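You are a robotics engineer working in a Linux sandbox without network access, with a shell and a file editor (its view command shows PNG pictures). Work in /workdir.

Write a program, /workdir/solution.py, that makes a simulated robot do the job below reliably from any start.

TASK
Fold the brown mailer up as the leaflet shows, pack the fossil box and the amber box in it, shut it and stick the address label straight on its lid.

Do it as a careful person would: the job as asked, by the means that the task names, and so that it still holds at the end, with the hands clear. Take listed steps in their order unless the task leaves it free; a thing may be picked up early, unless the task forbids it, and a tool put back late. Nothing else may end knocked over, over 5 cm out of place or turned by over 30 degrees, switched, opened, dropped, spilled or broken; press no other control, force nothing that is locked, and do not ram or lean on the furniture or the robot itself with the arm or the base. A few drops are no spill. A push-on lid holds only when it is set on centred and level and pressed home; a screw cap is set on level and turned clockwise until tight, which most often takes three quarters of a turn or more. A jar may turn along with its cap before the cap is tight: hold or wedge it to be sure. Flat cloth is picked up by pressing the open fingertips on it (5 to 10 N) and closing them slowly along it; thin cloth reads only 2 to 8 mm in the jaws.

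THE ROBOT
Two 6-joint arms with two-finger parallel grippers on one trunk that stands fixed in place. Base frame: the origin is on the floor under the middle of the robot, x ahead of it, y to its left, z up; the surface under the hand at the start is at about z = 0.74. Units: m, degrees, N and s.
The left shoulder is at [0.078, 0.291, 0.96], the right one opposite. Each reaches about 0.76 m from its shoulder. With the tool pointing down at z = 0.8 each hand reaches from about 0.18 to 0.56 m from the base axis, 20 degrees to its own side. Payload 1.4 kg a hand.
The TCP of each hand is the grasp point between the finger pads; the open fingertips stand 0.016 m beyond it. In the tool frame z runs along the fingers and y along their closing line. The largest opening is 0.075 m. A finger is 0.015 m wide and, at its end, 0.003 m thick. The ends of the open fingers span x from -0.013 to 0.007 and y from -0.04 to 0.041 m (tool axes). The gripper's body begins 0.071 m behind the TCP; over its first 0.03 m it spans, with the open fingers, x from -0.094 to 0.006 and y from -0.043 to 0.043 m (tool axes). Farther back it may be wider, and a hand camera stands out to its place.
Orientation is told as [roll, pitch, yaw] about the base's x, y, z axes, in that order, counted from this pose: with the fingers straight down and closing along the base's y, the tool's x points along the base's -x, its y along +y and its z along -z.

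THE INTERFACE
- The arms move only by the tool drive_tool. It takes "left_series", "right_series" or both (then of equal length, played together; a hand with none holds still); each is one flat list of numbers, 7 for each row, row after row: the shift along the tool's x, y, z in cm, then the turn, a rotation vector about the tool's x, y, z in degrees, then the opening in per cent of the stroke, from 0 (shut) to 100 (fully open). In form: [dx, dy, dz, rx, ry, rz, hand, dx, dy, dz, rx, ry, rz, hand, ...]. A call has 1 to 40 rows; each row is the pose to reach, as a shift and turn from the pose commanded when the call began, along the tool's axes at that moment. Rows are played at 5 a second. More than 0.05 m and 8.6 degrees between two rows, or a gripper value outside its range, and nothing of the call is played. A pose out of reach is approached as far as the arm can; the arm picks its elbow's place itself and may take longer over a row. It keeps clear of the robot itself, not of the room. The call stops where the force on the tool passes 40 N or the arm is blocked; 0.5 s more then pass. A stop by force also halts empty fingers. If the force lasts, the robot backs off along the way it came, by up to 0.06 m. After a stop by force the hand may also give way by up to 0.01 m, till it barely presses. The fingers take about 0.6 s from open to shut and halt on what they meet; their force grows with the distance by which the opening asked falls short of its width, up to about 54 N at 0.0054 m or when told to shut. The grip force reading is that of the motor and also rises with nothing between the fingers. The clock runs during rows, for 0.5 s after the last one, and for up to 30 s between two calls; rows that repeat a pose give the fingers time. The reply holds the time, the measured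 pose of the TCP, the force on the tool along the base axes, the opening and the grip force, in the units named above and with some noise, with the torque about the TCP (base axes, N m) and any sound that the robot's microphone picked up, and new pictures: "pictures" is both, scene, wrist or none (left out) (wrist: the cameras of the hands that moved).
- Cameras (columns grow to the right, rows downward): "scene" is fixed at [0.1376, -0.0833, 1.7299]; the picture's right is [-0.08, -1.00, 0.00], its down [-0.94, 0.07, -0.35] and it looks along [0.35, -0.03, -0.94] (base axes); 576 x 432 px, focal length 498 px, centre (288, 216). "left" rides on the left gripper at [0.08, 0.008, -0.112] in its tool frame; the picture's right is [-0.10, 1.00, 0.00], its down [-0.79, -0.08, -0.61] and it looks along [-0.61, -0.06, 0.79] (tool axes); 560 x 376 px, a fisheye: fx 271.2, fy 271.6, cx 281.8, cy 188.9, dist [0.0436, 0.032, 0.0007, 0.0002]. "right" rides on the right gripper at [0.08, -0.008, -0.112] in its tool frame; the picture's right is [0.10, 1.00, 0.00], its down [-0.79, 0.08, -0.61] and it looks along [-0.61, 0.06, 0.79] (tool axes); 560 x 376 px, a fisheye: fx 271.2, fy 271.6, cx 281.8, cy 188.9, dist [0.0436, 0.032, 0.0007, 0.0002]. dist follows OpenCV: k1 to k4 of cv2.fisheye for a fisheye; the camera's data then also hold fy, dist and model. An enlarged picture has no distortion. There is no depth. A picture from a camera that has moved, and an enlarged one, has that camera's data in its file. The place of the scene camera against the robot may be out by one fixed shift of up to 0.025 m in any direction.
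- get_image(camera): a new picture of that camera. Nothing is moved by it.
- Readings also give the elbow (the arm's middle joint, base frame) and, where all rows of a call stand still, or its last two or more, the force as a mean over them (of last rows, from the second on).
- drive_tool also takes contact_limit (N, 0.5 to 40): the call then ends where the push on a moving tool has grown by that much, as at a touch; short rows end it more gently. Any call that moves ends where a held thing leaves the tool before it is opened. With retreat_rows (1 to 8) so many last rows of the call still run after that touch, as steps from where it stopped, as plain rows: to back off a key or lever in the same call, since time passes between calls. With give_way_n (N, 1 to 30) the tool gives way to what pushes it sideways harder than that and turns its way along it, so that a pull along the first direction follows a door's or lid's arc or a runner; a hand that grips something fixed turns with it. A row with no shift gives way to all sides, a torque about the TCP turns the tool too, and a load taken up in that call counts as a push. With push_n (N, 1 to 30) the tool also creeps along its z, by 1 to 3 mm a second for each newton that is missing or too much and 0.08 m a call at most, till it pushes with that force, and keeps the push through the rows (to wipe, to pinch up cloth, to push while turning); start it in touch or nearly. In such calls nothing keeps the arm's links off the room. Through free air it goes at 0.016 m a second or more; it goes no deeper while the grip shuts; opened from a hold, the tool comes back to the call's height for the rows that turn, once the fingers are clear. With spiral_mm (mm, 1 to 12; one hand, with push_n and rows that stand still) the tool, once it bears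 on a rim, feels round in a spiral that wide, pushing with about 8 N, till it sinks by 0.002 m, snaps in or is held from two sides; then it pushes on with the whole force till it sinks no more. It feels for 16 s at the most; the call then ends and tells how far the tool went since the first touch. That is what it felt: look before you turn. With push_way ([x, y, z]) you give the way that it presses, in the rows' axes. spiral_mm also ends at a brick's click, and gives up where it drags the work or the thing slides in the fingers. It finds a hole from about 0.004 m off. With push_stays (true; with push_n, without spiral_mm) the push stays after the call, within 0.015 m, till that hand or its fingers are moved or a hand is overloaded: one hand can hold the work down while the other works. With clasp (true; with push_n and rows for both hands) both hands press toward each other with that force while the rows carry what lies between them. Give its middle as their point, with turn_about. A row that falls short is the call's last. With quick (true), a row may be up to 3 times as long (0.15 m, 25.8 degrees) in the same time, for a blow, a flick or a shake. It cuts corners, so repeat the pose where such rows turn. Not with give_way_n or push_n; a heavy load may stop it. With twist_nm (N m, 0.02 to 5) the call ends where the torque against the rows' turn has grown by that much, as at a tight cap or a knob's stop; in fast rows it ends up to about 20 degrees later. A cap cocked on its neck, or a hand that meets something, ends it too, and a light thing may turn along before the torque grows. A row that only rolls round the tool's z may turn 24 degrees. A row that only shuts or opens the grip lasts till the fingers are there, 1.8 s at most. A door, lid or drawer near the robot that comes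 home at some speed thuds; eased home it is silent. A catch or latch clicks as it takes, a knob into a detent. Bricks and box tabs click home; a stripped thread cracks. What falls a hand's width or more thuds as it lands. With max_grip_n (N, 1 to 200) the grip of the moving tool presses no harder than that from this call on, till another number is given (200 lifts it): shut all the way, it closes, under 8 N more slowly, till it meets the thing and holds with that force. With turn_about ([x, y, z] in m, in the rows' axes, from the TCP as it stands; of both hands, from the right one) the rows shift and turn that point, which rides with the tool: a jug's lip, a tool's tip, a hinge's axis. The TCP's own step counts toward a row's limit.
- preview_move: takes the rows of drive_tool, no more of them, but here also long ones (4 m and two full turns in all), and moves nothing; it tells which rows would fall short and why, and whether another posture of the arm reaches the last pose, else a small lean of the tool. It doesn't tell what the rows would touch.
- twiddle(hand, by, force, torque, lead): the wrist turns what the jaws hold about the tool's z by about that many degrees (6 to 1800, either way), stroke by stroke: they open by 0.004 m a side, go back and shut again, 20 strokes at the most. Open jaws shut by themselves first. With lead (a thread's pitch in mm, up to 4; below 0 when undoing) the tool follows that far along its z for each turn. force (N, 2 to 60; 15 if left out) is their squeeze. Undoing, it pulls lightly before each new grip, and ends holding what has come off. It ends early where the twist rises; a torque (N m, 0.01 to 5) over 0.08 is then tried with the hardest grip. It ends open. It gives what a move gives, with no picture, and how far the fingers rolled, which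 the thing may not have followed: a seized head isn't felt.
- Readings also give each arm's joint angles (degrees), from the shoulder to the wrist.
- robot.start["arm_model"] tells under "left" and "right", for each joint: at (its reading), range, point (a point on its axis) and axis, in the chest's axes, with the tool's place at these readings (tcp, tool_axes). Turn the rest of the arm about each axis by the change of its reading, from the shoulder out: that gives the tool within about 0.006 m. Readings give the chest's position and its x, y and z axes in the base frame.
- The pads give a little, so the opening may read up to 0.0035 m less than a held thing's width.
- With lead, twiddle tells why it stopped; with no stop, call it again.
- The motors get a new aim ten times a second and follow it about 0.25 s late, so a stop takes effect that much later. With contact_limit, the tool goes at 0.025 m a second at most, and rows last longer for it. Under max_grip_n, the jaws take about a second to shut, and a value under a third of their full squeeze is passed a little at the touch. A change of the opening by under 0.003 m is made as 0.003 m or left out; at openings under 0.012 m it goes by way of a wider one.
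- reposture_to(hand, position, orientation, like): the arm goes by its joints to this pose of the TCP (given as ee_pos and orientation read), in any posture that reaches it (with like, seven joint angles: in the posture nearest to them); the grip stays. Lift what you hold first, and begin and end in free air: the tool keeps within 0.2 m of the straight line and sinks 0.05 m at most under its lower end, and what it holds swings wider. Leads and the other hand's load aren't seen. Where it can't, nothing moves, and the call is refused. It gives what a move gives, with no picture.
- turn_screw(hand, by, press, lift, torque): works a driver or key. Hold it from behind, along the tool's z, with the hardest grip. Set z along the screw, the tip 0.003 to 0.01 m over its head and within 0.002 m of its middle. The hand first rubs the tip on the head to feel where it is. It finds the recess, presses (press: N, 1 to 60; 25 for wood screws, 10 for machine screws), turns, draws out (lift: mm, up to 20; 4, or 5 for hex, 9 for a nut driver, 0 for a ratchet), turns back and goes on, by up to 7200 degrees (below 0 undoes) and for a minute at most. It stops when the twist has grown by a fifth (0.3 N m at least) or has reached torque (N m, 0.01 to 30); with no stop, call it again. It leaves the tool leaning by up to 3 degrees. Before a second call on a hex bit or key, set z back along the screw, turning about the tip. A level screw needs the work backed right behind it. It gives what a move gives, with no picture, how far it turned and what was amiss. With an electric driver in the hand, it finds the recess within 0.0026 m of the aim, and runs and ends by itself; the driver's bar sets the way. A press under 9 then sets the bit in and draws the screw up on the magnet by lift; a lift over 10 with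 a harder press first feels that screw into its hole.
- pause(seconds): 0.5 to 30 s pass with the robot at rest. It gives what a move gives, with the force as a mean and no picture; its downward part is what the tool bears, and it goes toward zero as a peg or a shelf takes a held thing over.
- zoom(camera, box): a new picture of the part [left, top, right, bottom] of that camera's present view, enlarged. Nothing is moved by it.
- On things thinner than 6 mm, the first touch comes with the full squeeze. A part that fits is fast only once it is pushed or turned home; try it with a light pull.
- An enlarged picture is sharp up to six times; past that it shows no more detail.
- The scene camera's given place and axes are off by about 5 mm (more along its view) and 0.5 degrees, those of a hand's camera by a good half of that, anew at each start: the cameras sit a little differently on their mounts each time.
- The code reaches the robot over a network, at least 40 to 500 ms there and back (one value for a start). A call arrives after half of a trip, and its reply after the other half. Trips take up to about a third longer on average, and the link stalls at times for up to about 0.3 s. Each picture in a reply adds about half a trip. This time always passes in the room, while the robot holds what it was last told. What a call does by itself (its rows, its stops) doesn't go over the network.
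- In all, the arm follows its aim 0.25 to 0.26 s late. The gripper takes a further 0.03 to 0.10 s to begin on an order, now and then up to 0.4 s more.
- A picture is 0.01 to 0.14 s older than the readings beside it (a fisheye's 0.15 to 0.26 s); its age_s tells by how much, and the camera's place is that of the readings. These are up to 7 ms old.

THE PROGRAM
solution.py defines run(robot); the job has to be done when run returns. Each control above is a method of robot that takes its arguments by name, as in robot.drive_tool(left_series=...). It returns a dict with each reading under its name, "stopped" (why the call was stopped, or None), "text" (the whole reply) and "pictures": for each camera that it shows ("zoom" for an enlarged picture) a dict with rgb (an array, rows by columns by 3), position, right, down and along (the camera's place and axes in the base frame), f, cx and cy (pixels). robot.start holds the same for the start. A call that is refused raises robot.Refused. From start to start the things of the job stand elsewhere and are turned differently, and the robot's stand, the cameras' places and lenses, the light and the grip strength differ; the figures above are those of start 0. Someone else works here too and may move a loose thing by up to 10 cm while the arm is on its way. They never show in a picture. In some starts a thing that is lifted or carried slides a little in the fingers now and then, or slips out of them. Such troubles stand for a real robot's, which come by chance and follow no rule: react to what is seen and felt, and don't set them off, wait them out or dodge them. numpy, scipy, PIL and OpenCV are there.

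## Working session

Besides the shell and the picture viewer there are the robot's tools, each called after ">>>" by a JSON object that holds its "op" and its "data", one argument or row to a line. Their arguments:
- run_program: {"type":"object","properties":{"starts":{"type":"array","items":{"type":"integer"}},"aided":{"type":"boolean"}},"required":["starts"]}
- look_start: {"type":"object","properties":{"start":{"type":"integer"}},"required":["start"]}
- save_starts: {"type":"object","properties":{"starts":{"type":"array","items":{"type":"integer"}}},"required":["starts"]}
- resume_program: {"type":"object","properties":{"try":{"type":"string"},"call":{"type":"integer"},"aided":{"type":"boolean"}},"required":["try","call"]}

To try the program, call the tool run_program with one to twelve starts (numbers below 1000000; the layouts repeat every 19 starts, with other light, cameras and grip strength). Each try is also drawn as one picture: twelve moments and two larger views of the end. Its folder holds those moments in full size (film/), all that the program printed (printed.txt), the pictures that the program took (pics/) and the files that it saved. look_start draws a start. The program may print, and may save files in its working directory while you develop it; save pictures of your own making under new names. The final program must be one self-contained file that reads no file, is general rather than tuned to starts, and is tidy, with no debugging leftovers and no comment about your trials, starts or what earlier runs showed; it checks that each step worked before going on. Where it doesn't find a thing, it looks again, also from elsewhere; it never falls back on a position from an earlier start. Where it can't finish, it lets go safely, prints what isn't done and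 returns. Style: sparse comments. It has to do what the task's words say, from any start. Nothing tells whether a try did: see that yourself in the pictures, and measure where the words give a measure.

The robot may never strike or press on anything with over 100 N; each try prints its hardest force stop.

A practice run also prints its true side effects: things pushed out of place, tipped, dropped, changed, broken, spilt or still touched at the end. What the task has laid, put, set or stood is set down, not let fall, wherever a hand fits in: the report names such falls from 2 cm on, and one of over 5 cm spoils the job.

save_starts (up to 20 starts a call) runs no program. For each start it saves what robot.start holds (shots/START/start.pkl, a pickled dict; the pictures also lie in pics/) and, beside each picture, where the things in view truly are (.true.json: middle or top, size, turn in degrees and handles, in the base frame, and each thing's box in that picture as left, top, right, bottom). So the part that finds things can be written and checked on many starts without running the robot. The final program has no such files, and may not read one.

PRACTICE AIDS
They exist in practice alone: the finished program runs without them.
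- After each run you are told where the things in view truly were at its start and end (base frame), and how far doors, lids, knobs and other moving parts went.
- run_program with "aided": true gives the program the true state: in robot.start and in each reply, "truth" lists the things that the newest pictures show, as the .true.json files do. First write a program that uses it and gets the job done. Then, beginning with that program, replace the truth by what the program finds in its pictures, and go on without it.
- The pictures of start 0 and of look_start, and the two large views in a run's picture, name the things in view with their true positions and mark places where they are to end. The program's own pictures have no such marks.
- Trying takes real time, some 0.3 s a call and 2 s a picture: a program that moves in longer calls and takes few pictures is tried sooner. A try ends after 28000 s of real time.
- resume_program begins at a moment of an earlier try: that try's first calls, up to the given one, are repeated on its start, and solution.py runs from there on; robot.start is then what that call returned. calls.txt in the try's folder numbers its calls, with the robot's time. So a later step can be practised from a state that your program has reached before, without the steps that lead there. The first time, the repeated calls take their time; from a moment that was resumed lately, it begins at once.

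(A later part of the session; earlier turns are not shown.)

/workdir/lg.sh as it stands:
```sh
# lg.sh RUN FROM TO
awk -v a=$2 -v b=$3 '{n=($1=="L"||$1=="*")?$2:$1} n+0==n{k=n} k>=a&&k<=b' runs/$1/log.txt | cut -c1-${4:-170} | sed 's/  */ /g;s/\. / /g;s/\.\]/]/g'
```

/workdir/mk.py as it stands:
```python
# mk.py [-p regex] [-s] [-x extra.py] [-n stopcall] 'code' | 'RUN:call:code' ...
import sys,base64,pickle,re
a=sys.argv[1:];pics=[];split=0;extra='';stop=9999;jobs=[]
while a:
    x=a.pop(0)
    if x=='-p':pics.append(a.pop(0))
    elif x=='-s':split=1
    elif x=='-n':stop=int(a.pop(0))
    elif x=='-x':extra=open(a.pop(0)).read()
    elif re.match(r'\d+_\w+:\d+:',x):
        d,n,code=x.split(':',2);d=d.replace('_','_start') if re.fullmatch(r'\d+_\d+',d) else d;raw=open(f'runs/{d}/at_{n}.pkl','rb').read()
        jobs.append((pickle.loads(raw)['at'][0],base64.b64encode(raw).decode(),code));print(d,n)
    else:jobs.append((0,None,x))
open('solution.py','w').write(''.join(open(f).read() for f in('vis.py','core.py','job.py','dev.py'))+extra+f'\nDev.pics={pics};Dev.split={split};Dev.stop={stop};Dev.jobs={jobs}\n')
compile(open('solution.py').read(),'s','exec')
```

```bash
cd /workdir; bash lg.sh 082_start6 147 153; echo; bash lg.sh 082_start3 180 197 150; echo; bash lg.sh 082_start9 331 365 130 | grep -v "^ L.*scene"
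```

```text
 147 press_down<raise_front r [ -3 -50 20] err [-1.1 1.3 3.1] F [ 0.5 0.7 -1.4] w 40.2
 148 press_down<raise_front r [ -3 -50 5] err [-0.5 1.5 3.7] F [ 0.5 0.8 -1.7] w 40.2
 TEXT ['stopped in row 5 (right hand): the arm was blocked (hand on something outside); the commanded pose is now the measured one']
* TROUBLE 153 raising the front wall : stopped in row 5 (right hand): the arm was blocked (hand on something outside); the commanded pose is now the measured one ['<lambd

 L 180 scene 227/0.84 [442 -17 14] err [-8.3 -0.4 -0.1] back=89(87) earFL=83(82) earBL=81(84) earBR=-9(-10)
* 180 folding in the left front ear ok [442 -17 14] back=89(87) earFL=83(82) earBL=81(84) earBR=-9(-10)
 181 flick<loosen l [ -5 216 35] err [ 0.1 -0.4 -0.3] F [-0 0.1 0.3] w 29.5
 L 182 left 169/0.61 [442 -16 14] err [-8.4 0.5 -0 ] tip [-2.4 -1.2 1.9] back=89 earFL=82(82) earBL=81(84) earBR=-9(-10)
 183 flick<loosen l [ -5 216 12] err [-0.4 -0.6 0.2] F [ 0.1 0.1 -0.1] w 29.5
 184 flick<loosen l [ -5 216 -2] err [ 0.1 -0.7 3.7] F [ 0.4 -0.4 -2.8] w 29.5
 185 flick<loosen l [ -5 207 -2] err [-1.8 0.5 3.5] F [ 0.6 -3.5 -4.9] w 29.9
 186 flick<loosen l [ -7 168 69] err [-0.5 -9 -1.4] F [ 0.1 -0.5 0.1] w 29.5
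 187 flick<loosen l [ -7 214 37] err [-1.4 -1.8 1 ] F [ 0.3 0.2 -0.7] w 29.5
 L 188 left 153/0.54 [441 -16 14] err [-8.7 0.6 -0 ] tip [ 0.7 -1.8 0.2] back=89 earFL=82(82) earBL=81(84) topL=11(6) earBR=-9(-10)
 L 189 scene 210/0.82 [441 -17 14] err [-8.6 0.4 -0 ] back=89 earFL=83(82) earBL=81(84) topL=11(6) earBR=-9(-10)
 190 under<lift_side l [ -5 218 42] err [1.7 0.4 1.1] F [-0.1 -0.5 -0.7] w 29.5
 L 191 left 169/0.55 [441 -17 14] err [-8.7 0.1 -0 ] tip [-0.9 -0.9 0.2] back=89(87) earFL=83(82) earBL=82 topL=9(6) earBR=-9(-10)
 192 under<lift_side l [ -5 218 18] err [-0.1 0.2 -0.1] F [-0 -0.1 0.1] w 29.5
 193 under<lift_side l [ -5 218 7] err [-0.2 0.2 -0.1] F [ 0 -0.1 0 ] w 29.5
 194 under<lift_side l [ -5 204 7] err [-1.8 2 -1.5] F [ 0.1 -1 1 ] w 29.5
 195 under<lift_side l [ -5 152 55] err [-0.9 22.1 3.6] F [ 1.9 -5.8 -6.4] w 29.9
 196 lift_side<close_side l [ -5 153 56] err [-1 14 5.5] F [ 2.8 -4.4 -7 ] w 6.1
 197 lift_side<close_side l [ -5 153 56] err [ 7.1 -0.8 11.8] F [ 2.1 -2.7 -6 ] w 0.0
* TROUBLE 197 rolling the left side wall : the fingers hold 0.0 mm ['<lambda>', 'close_side', 'lift_side']

 331 flick<loosen l [ -5 216 35] err [ 2.6 -1 0.8] F [-0.2 0.2 -0.2] w 30.1
 L 332 left 208/0.62 [435 119 5] err [-17.8 14.5 1.9] tip [-1 -1.9 0.5] earFL=87(85) earBL=86
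 333 flick<loosen l [ -5 216 12] err [ 0.8 -0.9 -0.2] F [-0.1 0.2 0.2] w 30.1
 334 flick<loosen l [ -5 216 -2] err [0.1 0.2 3.8] F [ 0.5 -0.2 -2.6] w 29.8
 335 flick<loosen l [ -5 207 -2] err [0.2 0.5 4.3] F [ 0.5 -3.2 -4.9] w 30.1
 336 flick<loosen l [ -5 167 71] err [-1.3 -4.2 -1.8] F [-0 -1.3 -0.6] w 30.1
 337 flick<loosen l [ -5 213 40] err [-2.4 -1.9 0.5] F [ 0.3 0.3 -0.5] w 30.1
 L 338 left 214/0.61 [435 119 5] err [-17.8 14.5 1.9] tip [ 0.3 -1 -0 ] earFL=87(85) earBL=86
 340 flick<loosen l [ -5 216 35] err [ 0.3 -0.6 2.1] F [ 0.2 0.1 -1.3] w 30.1
 L 341 left 197/0.60 [435 120 5] err [-17.6 14.5 1.9] tip [-0.3 -0.2 0.2] earFL=87(85) earBL=87
 342 flick<loosen l [ -5 216 12] err [0.2 1 1.1] F [ 0.1 -0.2 -0.8] w 30.1
 343 flick<loosen l [ -5 216 -2] err [-2.6 -0.6 3.4] F [ 0.7 -0 -2.6] w 30.1
 344 flick<loosen l [ -5 207 -2] err [-2.6 0.3 3.8] F [ 0.8 -3.2 -4.9] w 30.4
 345 flick<loosen l [ -8 166 71] err [-2.2 -5.2 -2.8] F [-0 -1.1 -0.1] w 30.1
 346 flick<loosen l [ -8 213 40] err [-0.8 -3.8 -0.4] F [0 0.8 0.3] w 30.1
 L 347 left 214/0.61 [435 119 5] err [-17.6 14.5 1.9] tip [ 0.6 -1.2 -0.1] earFL=87(85) earBL=87(88)
 349 flick<loosen l [ -5 216 35] err [ 0.8 -0.9 0.1] F [-0.1 0.2 0.1] w 30.1
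 L 350 left 198/0.61 [435 119 5] err [-17.5 14.5 2 ] tip [-0.2 -0.1 0.1] earFL=87(85) earBL=87
 351 flick<loosen l [ -5 216 12] err [-0.3 -1 0.6] F [ 0.1 0.2 -0.4] w 30.1
 352 flick<loosen l [ -5 216 -2] err [0.2 0.2 3.5] F [ 0.4 -0.2 -2.3] w 29.8
 353 flick<loosen l [ -5 207 -2] err [0.1 7.8 3.7] F [ 0.5 -4.6 -4.6] w 30.4
 354 flick<loosen l [ -5 174 71] err [-4.1 -8 -4.1] F [ 0.1 -0.4 0.7] w 30.1
 355 flick<loosen l [ -5 220 40] err [-0.9 -1.9 -0.9] F [-0 0.4 0.5] w 30.1
 L 356 left 210/0.63 [435 119 5] err [-17.5 14.4 2 ] tip [ 0.6 -1 -0.4] earFL=87(85) earBL=87 topL=6(3)
 358 under<lift_side l [ -5 219 39] err [-0.8 0.7 -0.5] F [ 0.1 -0.1 0.1] w 30.1
 L 359 left 214/0.58 [436 119 5] err [-17.4 14.2 2 ] tip [ 0.3 -0.6 -0 ] earFL=87(85) earBL=88 topL=6(3)
 360 under<lift_side l [ -5 219 17] err [-0.2 0.8 -0.2] F [ 0.1 -0.2 -0 ] w 30.1
 361 under<lift_side l [ -5 219 7] err [ 0.4 1 -0.9] F [-0.1 -0.1 0.5] w 30.1
 362 under<lift_side l [ -5 205 7] err [0.3 2.9 0.6] F [ 0.2 -1.5 -0.1] w 30.1
 363 under<lift_side l [ -5 150 56] err [ 3.4 -5.1 3.7] F [ 0.3 -0.5 -1.1] w 30.1
 364 lift_side<close_side l [ -5 153 56] err [ 6.3 -2.7 3.7] F [-0.7 0.3 1 ] w 6.1
 365 lift_side<close_side l [ -5 153 56] err [ 5.3 -2.2 2.9] F [-0.7 0.2 1.2] w 0.0
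* TROUBLE 365 rolling the left side wall : the fingers hold 0.0 mm ['<lambda>', 'close_side', 'lift_side']
```

```bash
cd /workdir && ls && wc vis.py core.py job.py dev.py mk.py
```

```text
core.py
dev.py
dry.py
ed.py
flt.sh
job.py
lg.sh
log.txt
mk.py
mk.sh
mont.py
old
pics
runs
shots
show.sh
solution.py
start0
sum.sh
tmp
vis.py
  293   841 19224 vis.py
  258  1117 18962 core.py
  356  1224 27677 job.py
   76   370  5585 dev.py
   15    41   870 mk.py
  998  3593 72318 total
```

```bash
cd /workdir && cat core.py
```

```text
LEFT,RIGHT=1,-1;HAND={LEFT:'left',RIGHT:'right'}
DOWN=np.diag([-1.,1,-1]);JI=[0,1,3,4,5,6]
STIFF=np.array([80,80,80,10,10,10.])
FLEX=rad([.06,.05,.07,.5,.3,.2]);PLAY=rad([-.19,-.05,-.05,0,-.1,-.1]);QMID=np.array([0,.7,1.5,.7,1.57,0])
ARM_SIGMA=np.r_[rad([1.8]*6),rad([.8]*6),FLEX*.7,rad([.3,.25,.25,.4,.35,.35]),[.7]*3,[1.]*3]
SCENE,CREASES,THING,STATES=slice(3,9),slice(69,85),85,88;ARM={LEFT:9,RIGHT:39}
class Trouble(Exception):
    """A move or a look went wrong."""
class Kin:
    def __init__(s,m):
        chest=np.array([0,0,960.])
        s.at=rad(m['at'])[JI]; s.lim=rad(m['range'])[JI]
        s.pt=np.array(m['point'])[JI]*1000+chest; s.ax=unit(np.array(m['axis'])[JI])
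        U,_,V=np.linalg.svd(np.array(m['tool_axes']).T); s.T=frame(U@V,np.array(m['tcp'])*1000+chest)
    def fk(s,q):
        R=np.eye(3);t=np.zeros(3);P=[];A=[]
        for pt,ax,Ri in zip(s.pt,s.ax,Rv(s.ax*(q-s.at)[:,None])):
            P.append(R@pt+t);A.append(R@ax);t=t+R@(pt-Ri@pt);R=R@Ri
        return frame(R,t)@s.T,np.array(P),np.array(A)
    def solve(s,T):
        """Joint angles for tool poses, in closed form."""
        T0,pt,ax=s.fk(rad([0,0,90,0,90,0]));centre=np.array([pt[4,0],*pt[5,1:]]);upper,fore=(pt[2:4]-pt[1:3])[:,::2]@[1,1j]
        w=T[...,:3,:3]@app(inv(T0),centre)+T[...,:3,3]-pt[0];heading=np.arctan2(w[...,1],w[...,0])
        x,z=(Rv(-UP*heading.reshape(-1,1)).reshape(T[...,:3,:3].shape)@T[...,:3,k,None] for k in(0,2));x,z=x[...,0],z[...,0]
        pitch=np.arctan2(-z[...,2],z[...,0]);down=np.stack([-np.sin(pitch),0*pitch,-np.cos(pitch)],-1)
        d=np.hypot(w[...,0],w[...,1])+1j*w[...,2]-(pt[1]-pt[0])[::2]@[1,1j]-(centre[0]-pt[3,0])*np.exp(-1j*pitch)
        bend=np.arccos(np.clip((abs(d)**2-abs(upper)**2-abs(fore)**2)/2/abs(upper*fore),-1,1))
        q2=np.angle(upper/d*(1+abs(fore/upper)*np.exp(-1j*bend)));q3=bend-np.angle(upper/fore)
        return np.stack([heading*ax[0,2],q2,q3+np.pi/2,pitch-q2-q3,np.pi/2+np.arcsin(np.clip(z[...,1],-1,1))*ax[4,2],np.arctan2(dot(np.cross(down,x),z),dot(down,x))[...,0]*ax[5,0]],-1)
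    def room(s,q):
        """Roughly how many mm the tool is from a joint's limit or the arm's full stretch."""
        return np.minimum(3*np.degrees(np.minimum(q-s.lim[:,0],s.lim[:,1]-q).min(-1)),510*(.995-np.cos(q[...,2]/2-rad(7))))
    def within(s,q,margin):
        low=np.maximum(s.lim[:,0],rad([-180,-180,28,-180,-180,-180]));return np.clip(q,low+rad(margin),s.lim[:,1]-rad(margin))
    def ik(s,T,q=None):
        q=s.solve(T) if q is None else q.copy()
        for _ in range(15):
            T0,P,A=s.fk(q);J=np.vstack([np.cross(A,T0[:3,3]-P).T,A.T*200])
            e=np.r_[T[:3,3]-T0[:3,3],rv(T[:3,:3]@T0[:3,:3].T)*200]
            if np.abs(e).max()<.01:break
            d=np.linalg.solve(J.T@J+10*np.eye(6),J.T@e);q=s.within(q+d*min(1,.4/np.abs(d).max()),-4)
        return q,norm(e)<15
    def loads(s,q,p,F):
        T,P,A=s.fk(q);g=np.zeros(6)
        for m,c,k in((1.2,(P[1]+P[2])/2,2),(1,(P[2]+P[3])/2,3),(.45,P[3]*.3+P[4]*.7,4),(.4,P[5],5),(.7,app(T,[-40,0,-90]),6)):
            g[:k]-=np.cross(A[:k],c-P[:k])[:,2]*m*.0098
        return g,np.cross(A,p-P)@F/1000
def tipoff(g,side): return np.array([-2,side*g/2,16.])
class P:
    """A fingertip's place (side 0: between both), the tool's rotation, the opening, and the force to press with."""
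    def __init__(s,p,R,g=0,side=0,F=(0,0,0)): s.p=np.array(p,float);s.R=R;s.g=g;s.side=side;s.F=np.array(F,float)
    def T(s): return frame(s.R,s.p-s.R@tipoff(s.g,s.side))
    def moved(s,M): return P(app(M,s.p),M[:3,:3]@s.R,s.g,s.side,M[:3,:3]@s.F)
    def on(s,side): return s.but(p=app(s.T(),tipoff(s.g,side)),side=side)
    def at(s,T): return s.but(p=app(T,tipoff(s.g,s.side)),R=T[:3,:3])
    def to(s,o,t): return P(s.p+(o.p-s.p)*t,s.R@Rv(rv(s.R.T@o.R)*t),s.g+(o.g-s.g)*t,o.side,s.F+(o.F-s.F)*t)
    def but(s,d=0,**k): return P(**{**vars(s),'p':s.p+d,**k})
    def slack(s): return s.but(F=(0,0,0))
def W(h,p,o,g=0,side=0,F=(0,0,0)):
    """A pose of the left hand with o = yaw, pitch and roll, mirrored for the right one."""
    m=np.array([1,h,1]);return P(m*p,Rz(h*o[0])@Rx(h*o[2])@Ry(-o[1])@DOWN,g,h*side,m*F)
def screws(A,Pt,C): return np.vstack([(np.cross(A,C[:3,3]-Pt)@C[:3,:3]).T,(A@C[:3,:3]).T*200])
def shifts(A,C): return np.vstack([(A@C[:3,:3]).T,np.zeros((3,len(A)))])
class Arm:
    """One soft arm: where its tool truly is, and what to command for a wanted pose and force."""
    def __init__(s,h,start,x):
        s.name=HAND[h];s.K=Kin(start['arm_model'][s.name]);s.x=x;s.dir=np.zeros(6);s.tau=np.zeros(6);s.read(start)
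        s.goal=P([0,0,0],DOWN,min(s.w,75));s.cmd=s.Tr;s.here();s.lag=np.tile(rad([.28,.85,.65,.55,.45,.45]),(2,1))
        s.mount=inv(s.Tr)@Cam(start['pictures'][s.name]).T;s.mount[:3,3]=80,8*h,-112
    def read(s,r):
        s.Tr=frame(Rot.from_euler('xyz',r[s.name+'_orientation'],degrees=True).as_matrix()@DOWN,np.array(r[s.name+'_ee_pos'])*1000)
        s.w=r[s.name+'_gripper_width']*1000;s.q=s.K.ik(s.Tr,rad(r[s.name+'_joint angles'])[JI])[0]
    def slip(s,q):
        """True minus read joint angles, their derivative by the calibration, and the torques of the wanted force."""
        g,t=s.K.loads(q,s.goal.p,s.goal.F);B=np.hstack([np.diag(v) for v in(np.ones(6),q-QMID,g-t,np.ones(6))])
        return B@s.x[:24]+FLEX*(g-t)+PLAY*s.dir,B,t
    def pose(s): return s.K.fk(s.q+s.slip(s.q)[0])
    def here(s): s.qt=s.q+s.slip(s.q)[0];s.goal=s.goal.at(s.pose()[0])
    def force(s):
        T,Pt,A=s.pose();p=s.goal.at(T).p;J=np.cross(A,p-Pt)
        return s.goal.F+np.linalg.solve(J.T@(J/STIFF[:,None])/1000,s.goal.p-p)
    def camera(s):
        T,Pt,A=s.pose();tip=frame(p=[0,0,16]);C=T@tip@twist(s.x[24:])@inv(tip)@s.mount;R=T[:3,:3]
        return C,np.c_[screws(A,Pt,C)@s.slip(s.q)[1],shifts(R.T,C),screws(R.T,app(T,[0,0,16]),C)/200]
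    def aim(s,w):
        q,ok=s.K.ik(w.T(),s.qt);s.goal=w;t=s.slip(q)[2]
        if not ok:raise Trouble(f'{w.p.round()} is out of reach for the {s.name} arm')
        s.dir=np.clip(s.dir+(q-s.qt+.15*(t-s.tau)/STIFF)/rad(.1),-1,1);s.qt=q;s.tau=t
        d,_,t=s.slip(q-s.slip(q)[0]);s.qd=q-d
        return s.K.fk(s.K.within(s.qd+s.dir*np.where(s.dir>0,*s.lag)+t/STIFF,.5))[0]
def named(h,**ang): return {(k if k in PANELS else k+'LR'[h<0]):a for k,a in ang.items()}
def listed(path): return path if isinstance(path,list) else[path]
def shortened(last,rows):
    """Splits the rows that step farther than the robot allows."""
    out={h:[] for h in rows}
    for row in zip(*rows.values()):
        steps=[inv(last[h])@T for h,(T,_) in zip(rows,row)];n=int(max(max(norm(D[:3,3])/48,norm(rv(D[:3,:3]))/rad(8.3)) for D in steps))+1
        for h,D,(T,w) in zip(rows,steps,row):out[h]+=[(last[h]@frame(Rv(rv(D[:3,:3])*t),D[:3,3]*t),w) for t in np.arange(1,n+1)/n];last[h]=T
    return out
class Rig:
    """The robot, with one Kalman filter for the mailer, its creases, the thing in view, the scene camera and both arms' errors."""
    def __init__(s,robot):
        s.r=robot;s.x=np.zeros(STATES);s.P=np.diag(np.r_[1,1,1,[14]*3,[1.7]*3,ARM_SIGMA,ARM_SIGMA,[.3]*16,1,1,1]**2)
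        s.A={h:Arm(h,robot.start,s.x[k:k+30]) for h,k in ARM.items()};s.eye=Cam(robot.start['pictures']['scene'])
        s.fixed=set();s.holding={};s.clicks=0;s.obstacles=[];s.edge=0;s.foot=TABLE
    @property
    def M(s): return frame(Rv(UP*s.x[2]),[*s.x[:2],TABLE])
    @property
    def ang(s): return dict(zip(HINGES,s.x[CREASES]))
    def angle(s,h,name): return s.ang[name if name in PANELS else name+'LR'[h<0]]
    def place(s,thing): return frame(Rv(UP*s.x[THING+2]),[*s.x[THING:THING+2],s.foot]) if thing else s.M
    def scene(s): return s.eye.T@twist(s.x[SCENE])
    def now(s,h): return s.A[h].goal.moved(inv(s.M))
    def tip(s,h): a=s.A[h];return app(inv(s.M)@a.pose()[0],tipoff(a.w,a.goal.side))
    def force(s,h): return s.M[:3,:3].T@s.A[h].force()
    def wait(s,seconds): s.r.pause(seconds=seconds)
    def assume(s,k,values,sd):
        k=k+np.arange(len(values));s.x[k]=values;s.P[k]=0;s.P[:,k]=0;s.P[k,k]=np.square(sd)
    def expect(s,sd,h=LEFT,**ang):
        for name,a in named(h,**ang).items():s.assume(CREASES.start+HINGES.index(name),[a],sd)
    def fix(s,h=LEFT,**ang): s.expect(.05,h,**ang);s.fixed=s.fixed|set(named(h,**ang))
    def expect_thing(s,x,y,yaw,foot): s.assume(THING,[x,y,yaw],[6,6,.1]);s.foot=foot
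    def doubt(s,mm): s.P[:3,:3]+=np.diag([mm,mm,mm/100])**2
    def fit(s,cam,C,Jc,loose,thing):
        """Fits the mailer or a thing to a picture and updates the filter; returns the share of its outline that was found."""
        O=s.place(thing);k=THING if thing else 0;n=7 if thing else 22;J=np.zeros((n,STATES));y0=np.zeros(n);extra=np.r_[[25.]*6,np.zeros(n-6)]
        J[:6]=Jc;J[:6,k:k+2]=shifts(np.eye(3)[:2],C);J[:6,k+2:k+3]=screws(UP[None],O[:3,3],C)
        if not thing:
            free=np.array([name not in s.fixed for name in HINGES]);J[6:,CREASES]=np.eye(16);y0[6:]=s.x[CREASES];extra[6:]=2*free-.2;s.P[CREASES,CREASES]+=np.diag(free*.3)
        spread=lambda:J@s.P@J.T+np.eye(n)*.25;S=spread()+np.diag(extra)
        y,H,hits,share=fit_thing(cam,inv(C)@O,y0,S,thing) if thing else fit_mailer(cam,inv(C)@O,y0,S)
        if hits<15 or share<.27:return 0
        pull=(H+inv(S))@(y-y0)
        for i in range(8):
            S=spread();dy=np.linalg.solve(H+inv(S),pull)
            if dy[:6]@inv(S[:6,:6])@dy[:6]<9:break
            s.P+=np.diag(loose**2)*1.6**i
        S=spread();dy=np.linalg.solve(H+inv(S),pull);G=s.P@J.T@inv(S);s.x+=G@dy;s.P-=G@(S-inv(H+inv(S)))@G.T;s.P=(s.P+s.P.T)/2
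        return share
    def picture(s,camera): return Cam(s.r.get_image(camera=camera)['pictures'][camera])
    def look(s,h,thing=None):
        k=ARM[h];C,Ja=s.A[h].camera();J=np.zeros((6,STATES));J[:,k:k+30]=-Ja;loose=np.zeros(STATES);loose[k:k+30]=ARM_SIGMA*np.repeat([.05,.1,.2,.7,.3],6)
        return s.fit(s.picture(HAND[h]),C,J,loose,thing)
    def survey(s,thing=None):
        half=np.array([4,3])*(16.25 if thing else 32.5);middle=app(inv(s.scene())@s.place(thing),(0,0,0) if thing else(40,0,30))
        u=np.clip(s.eye.px(middle),half,s.eye.rgb.shape[1::-1]-half);cam=Cam(s.r.zoom(camera='scene',box=np.r_[u-half,u+half].tolist())['pictures']['zoom'])
        C=s.scene()@inv(s.eye.T)@cam.T;J=np.zeros((6,STATES));loose=np.zeros(STATES);k=THING if thing else 0;loose[k:k+3]=1.5,1.5,rad(.7);axes=s.eye.T[:3,:3].T
        J[:,SCENE]=-np.hstack([shifts(axes,C),screws(axes,s.eye.T[:3,3],C)/200]);return s.fit(cam,C,J,loose,thing)
    def check_mount(s,h):
        a=s.A[h];place,error,score=camera_place(Cam(s.r.zoom(camera=a.name,box=[175,70,390,285])['pictures']['zoom']),a.mount,a.w)
        if error<1.5 and score>.25:a.mount[:3,3]=place
    def anchor(s,h):
        """Makes the commanded pose a known one again."""
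        a=s.A[h];a.cmd=a.Tr;orientation=Rot.from_matrix(a.Tr[:3,:3]@DOWN).as_euler('xyz',degrees=True)
        with suppress(s.r.Refused):a.read(s.r.reposture_to(hand=a.name,position=(a.Tr[:3,3]/1000).tolist(),orientation=orientation.tolist(),like=np.degrees(np.insert(a.q,2,0)).tolist()))
    def play(s,rows,**options):
        """Drives rows of (commanded pose, wanted pose) for each hand; a call ends early where the press has grown much."""
        strain=lambda T,w:T[:3,3]-w.T()[:3,3]
        while all(rows.values()):
            rows=shortened({h:s.A[h].cmd for h in rows},rows);n=40
            for h,R in rows.items():n=min([n]+[k for k,row in enumerate(R) if k and norm(strain(*row)-strain(s.A[h].cmd,s.A[h].goal))>60])
            series={HAND[h]+'_series':[float(v) for T,w in R[:n] for D in[inv(s.A[h].cmd)@T] for v in(*D[:3,3]/10,*np.degrees(rv(D[:3,:3])),np.clip(w.g/.75,0,100))] for h,R in rows.items()}
            reply=s.r.drive_tool(**series,**options);text=reply['text'];s.clicks+=''.join(re.findall('heard:.*',text)).count('click');slipped='left the tool' in text
            if slipped:n=int(re.search(r'row (\d+)',text)[1])
            for a in s.A.values():a.read(reply)
            for h,R in rows.items():s.A[h].cmd,s.A[h].goal=R[:n][-1];rows[h]=R[n-slipped:]
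            if reply['stopped'] or 'out of reach' in text:
                for h,a in s.A.items():
                    s.anchor(h);w=s.now(h);a.goal=a.goal.slack()
                    if h in s.holding and h not in rows:s.move(h,w)
                    else:a.here()
                if not slipped:raise Trouble(reply['stopped'] or 'a hand could not get to its pose')
    def go(s,paths,step=30,hold=0,free=0,**options):
        """Moves hands through poses in the mailer's frame; free > 0 says that they end in the air, to learn the joints' lag."""
        paths={h:[w.moved(s.M) for w in listed(path)] for h,path in paths.items()};legs=list(zip(*paths.values()));rows={h:[] for h in paths}
        for k,leg in enumerate(legs):
            pairs=[((rows[h][-1] if k else s.A[h].goal).on(w.side),w) for h,w in zip(paths,leg)]
            n=int(np.ceil(max(max(1,norm(w.p-v.p)/step,np.degrees(norm(rv(v.R.T@w.R)))/5.5,norm(w.F-v.F)/2.5,norm(w.T()[:3,3]-v.T()[:3,3])/32) for v,w in pairs)))
            last=k==len(legs)-1;times=np.r_[1:n,[n-.35,n-.1] if last and step>10 else[],[n]*(1+hold*last)]/n
            for h,(v,w) in zip(paths,pairs):rows[h]+=[v.to(w,t) for t in times]
        for h in paths:
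            a=s.A[h];k=ARM[h]+18+np.arange(6);keep=np.exp(-norm(a.K.solve(rows[h][-1].T())-a.qt)/.6)
            s.x[k]*=keep;s.P[k]*=keep;s.P[:,k]*=keep;s.P[k,k]+=ARM_SIGMA[18:24]**2*(1-keep**2)
        try:
            plans={h:copy(s.A[h]) for h in paths};rows={h:[(plans[h].aim(w),w) for w in R] for h,R in rows.items()}
            s.play(rows,**options)
            for h,plan in plans.items():a=s.A[h];a.dir,a.qt,a.qd,a.tau=plan.dir,plan.qt,plan.qd,plan.tau
        except(Trouble,s.r.Refused) as error:
            for h in paths:s.holding.pop(h,None);s.A[h].qt=s.A[h].K.solve(s.A[h].goal.T())
            raise Trouble(str(error)) from None
        for h in paths:
            a=s.A[h];a.lag+=np.array([a.dir==1,a.dir==-1])*(a.qd-a.q)*a.dir*free
    def move(s,h,path,**options): s.go({h:path},**options)
    def arc(s,h,path):
        """Leads up to a path from above, along a line that is straight in the joints."""
        K=s.A[h].K;path=listed(path);start=s.now(h).slack();up,over=(w.but(UP*max(130-w.p[2],5)) for w in(start,path[0]))
        q0,q1=(K.within(K.solve(w.moved(s.M).T()),6) for w in(up,over));s.holding.pop(h,None)
        return [start.but(UP*4)]+[(over if t else up).at(inv(s.M)@K.fk(q0+(q1-q0)*t)[0]) for t in np.arange(7)/6]+path
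    def swing(s,h,path,**options): s.go({h:s.arc(h,path)},**options)
    def aside(s,*hands):
        out={h:W(h,(200,560,950),(30,15,0),40).moved(inv(s.M)) for h in hands or HAND}
        paths={h:s.arc(h,w) for h,w in out.items() if norm(s.now(h).p-w.p)>20}
        if paths:s.go(paths)
        for h in paths:
            if norm(s.tip(h)-out[h].p)>16:s.anchor(h)
    def insist(s,h,most=2.5):
        """Adds the level force that the fingertip lacks to get to its place."""
        w=s.now(h);more=(s.force(h)-w.F)*[1,1,0];s.move(h,w.but(F=w.F+more*most/max(norm(more),most)),hold=2)
    def check_pinch(s,h,least=1,most=6):
        if not least<s.A[h].w<most:raise Trouble(f'the fingers hold {s.A[h].w:.1f} mm')
class Rehearsal(Rig):
    """Notes the poses that steps would go through, and moves nothing."""
    def __init__(s,b):
        vars(s).update(vars(b),x=b.x.copy(),P=b.P.copy(),A={h:copy(a) for h,a in b.A.items()},holding=dict(b.holding))
        s.poses={h:[b.now(h)]*(h in b.holding) for h in HAND}
    def go(s,paths,**options):
        for h,path in paths.items():s.poses[h]+=listed(path);s.A[h].goal=s.poses[h][-1].moved(s.M)
    def arc(s,h,path): s.holding.pop(h,None);return path
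    def tip(s,h): return s.now(h).p
    def force(s,h): return s.now(h).F
    def look(s,*_): return 1
    survey=wait=aside=check_pinch=insist=look
def ring(x,y,z): return densify([(*p,z) for p in((x[0],y[0]),(x[1],y[0]),(x[1],y[1]),(x[0],y[1]),(x[0],y[0]))],22)
HULL=np.vstack([ring((-94,6),(-43,43),z) for z in(-55,-101)]+[ring((-80,-8),(-36,36),z) for z in(-135,-170)]+[ring((72,98),(-22,22),z) for z in(-100,-128)]+[[(x,y,z) for x,z in((-95,-40),(-60,-28),(4,-25)) for y in(-25,25)]])
def block(O,x,y,z): return inv(O@frame(p=np.mean([x,y,z],1))),np.ptp([x,y,z],axis=1)/2
TRUNK=[block(np.eye(4),(-300,175),(-600,600),(0,860))]+[block(np.eye(4),(-300,190),(h*200,h*400),(0,930)) for h in HAND]
def gap(points,blocks):
    """The least distance of some points from any of these blocks, below 0 inside."""
    points=np.moveaxis(points,-1,0).astype('f4',order='C');least=np.inf
    for O,half in blocks:
        x,y,z=(abs(np.tensordot(row[:3],points,1)+row[3])-size for row,size in zip(O[:3].astype('f4'),half.astype('f4')))
        least=np.minimum(least,np.maximum(np.maximum(x,y),z).min(-1))
    return least
def ease(b,h,path,blocks=()):
    """How comfortably a hand takes these poses: the least of its clearance and its joints' room, 36 mm at most."""
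    K=b.A[h].K;T=np.array([w.moved(b.M).T() for w in path]);points=np.vstack([app(t,HULL) for t in T])
    return min(K.room(K.solve(T)).min(),gap(points,[*TRUNK,*blocks]),points[:,2].min()-TABLE,36)
def comfort(b,steps,places):
    """The ease of some steps at each of these places of the mailer, counting what stands around it."""
    trial=Rehearsal(b)
    for step in steps:step(trial)
    M=np.array([frame(Rv(UP*yaw),[x,y,TABLE]) for x,y,yaw in places]);carry=lambda points,M:points@M[:,:3,:3].transpose(0,2,1)+M[:,None,:3,3]
    T=fold(b.ang);rim=np.vstack([app(T[n],densify([(*p,0) for p in PANELS[n][3]],20)) for n in NAMES]);cloud=[rim*[1,.95,1]]
    worst=np.minimum(places[:,0]-b.edge-70,36)
    for h,poses in trial.poses.items():
        if poses:K=b.A[h].K;worst=np.minimum(worst,K.room(K.solve(M[:,None]@np.array([w.T() for w in poses]))).min(1))
        cloud+=[app(w.T(),HULL) for w in poses]+[[w.on(side).p for side in HAND] for w in poses]
    cloud=np.vstack(cloud);cloud=cloud[np.unique(np.round(cloud/12),axis=0,return_index=True)[1]];cloud=cloud[(cloud[:,2]<210)&(norm(cloud[:,:2],axis=1)>110)]
    for i in np.array_split(np.flatnonzero(worst>-20),20):
        worst[i]=np.min([worst[i],gap(carry(cloud,M[i]),b.obstacles)+12,gap(carry(cloud[cloud[:,2]>20],M[i]),TRUNK)],0) if len(i) else[]
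    return np.maximum(worst,-30)
def best_place(b,steps,later=()):
    """The worth of the best place of the mailer for some steps, and that place."""
    grid=np.stack(np.meshgrid(range(258,472,12),range(-140,161,20),rad(range(-42,43,6)),indexing='ij'),-1);places=grid.reshape(-1,3)
    worth=np.minimum(comfort(b,steps,places),27);around=uniform_filter(worth.reshape(grid.shape[:3]),3,mode='constant').ravel()
    worth=(worth+np.minimum(around,worth))/2-norm((places-b.x[:3])*[1,1,120],axis=1)/50;top=np.argsort(-worth)[:150]
    if later:worth[top]+=.4*np.minimum(comfort(b,later,places[top]),24)
    k=top[worth[top].argmax()];return worth[k],places[k]
```

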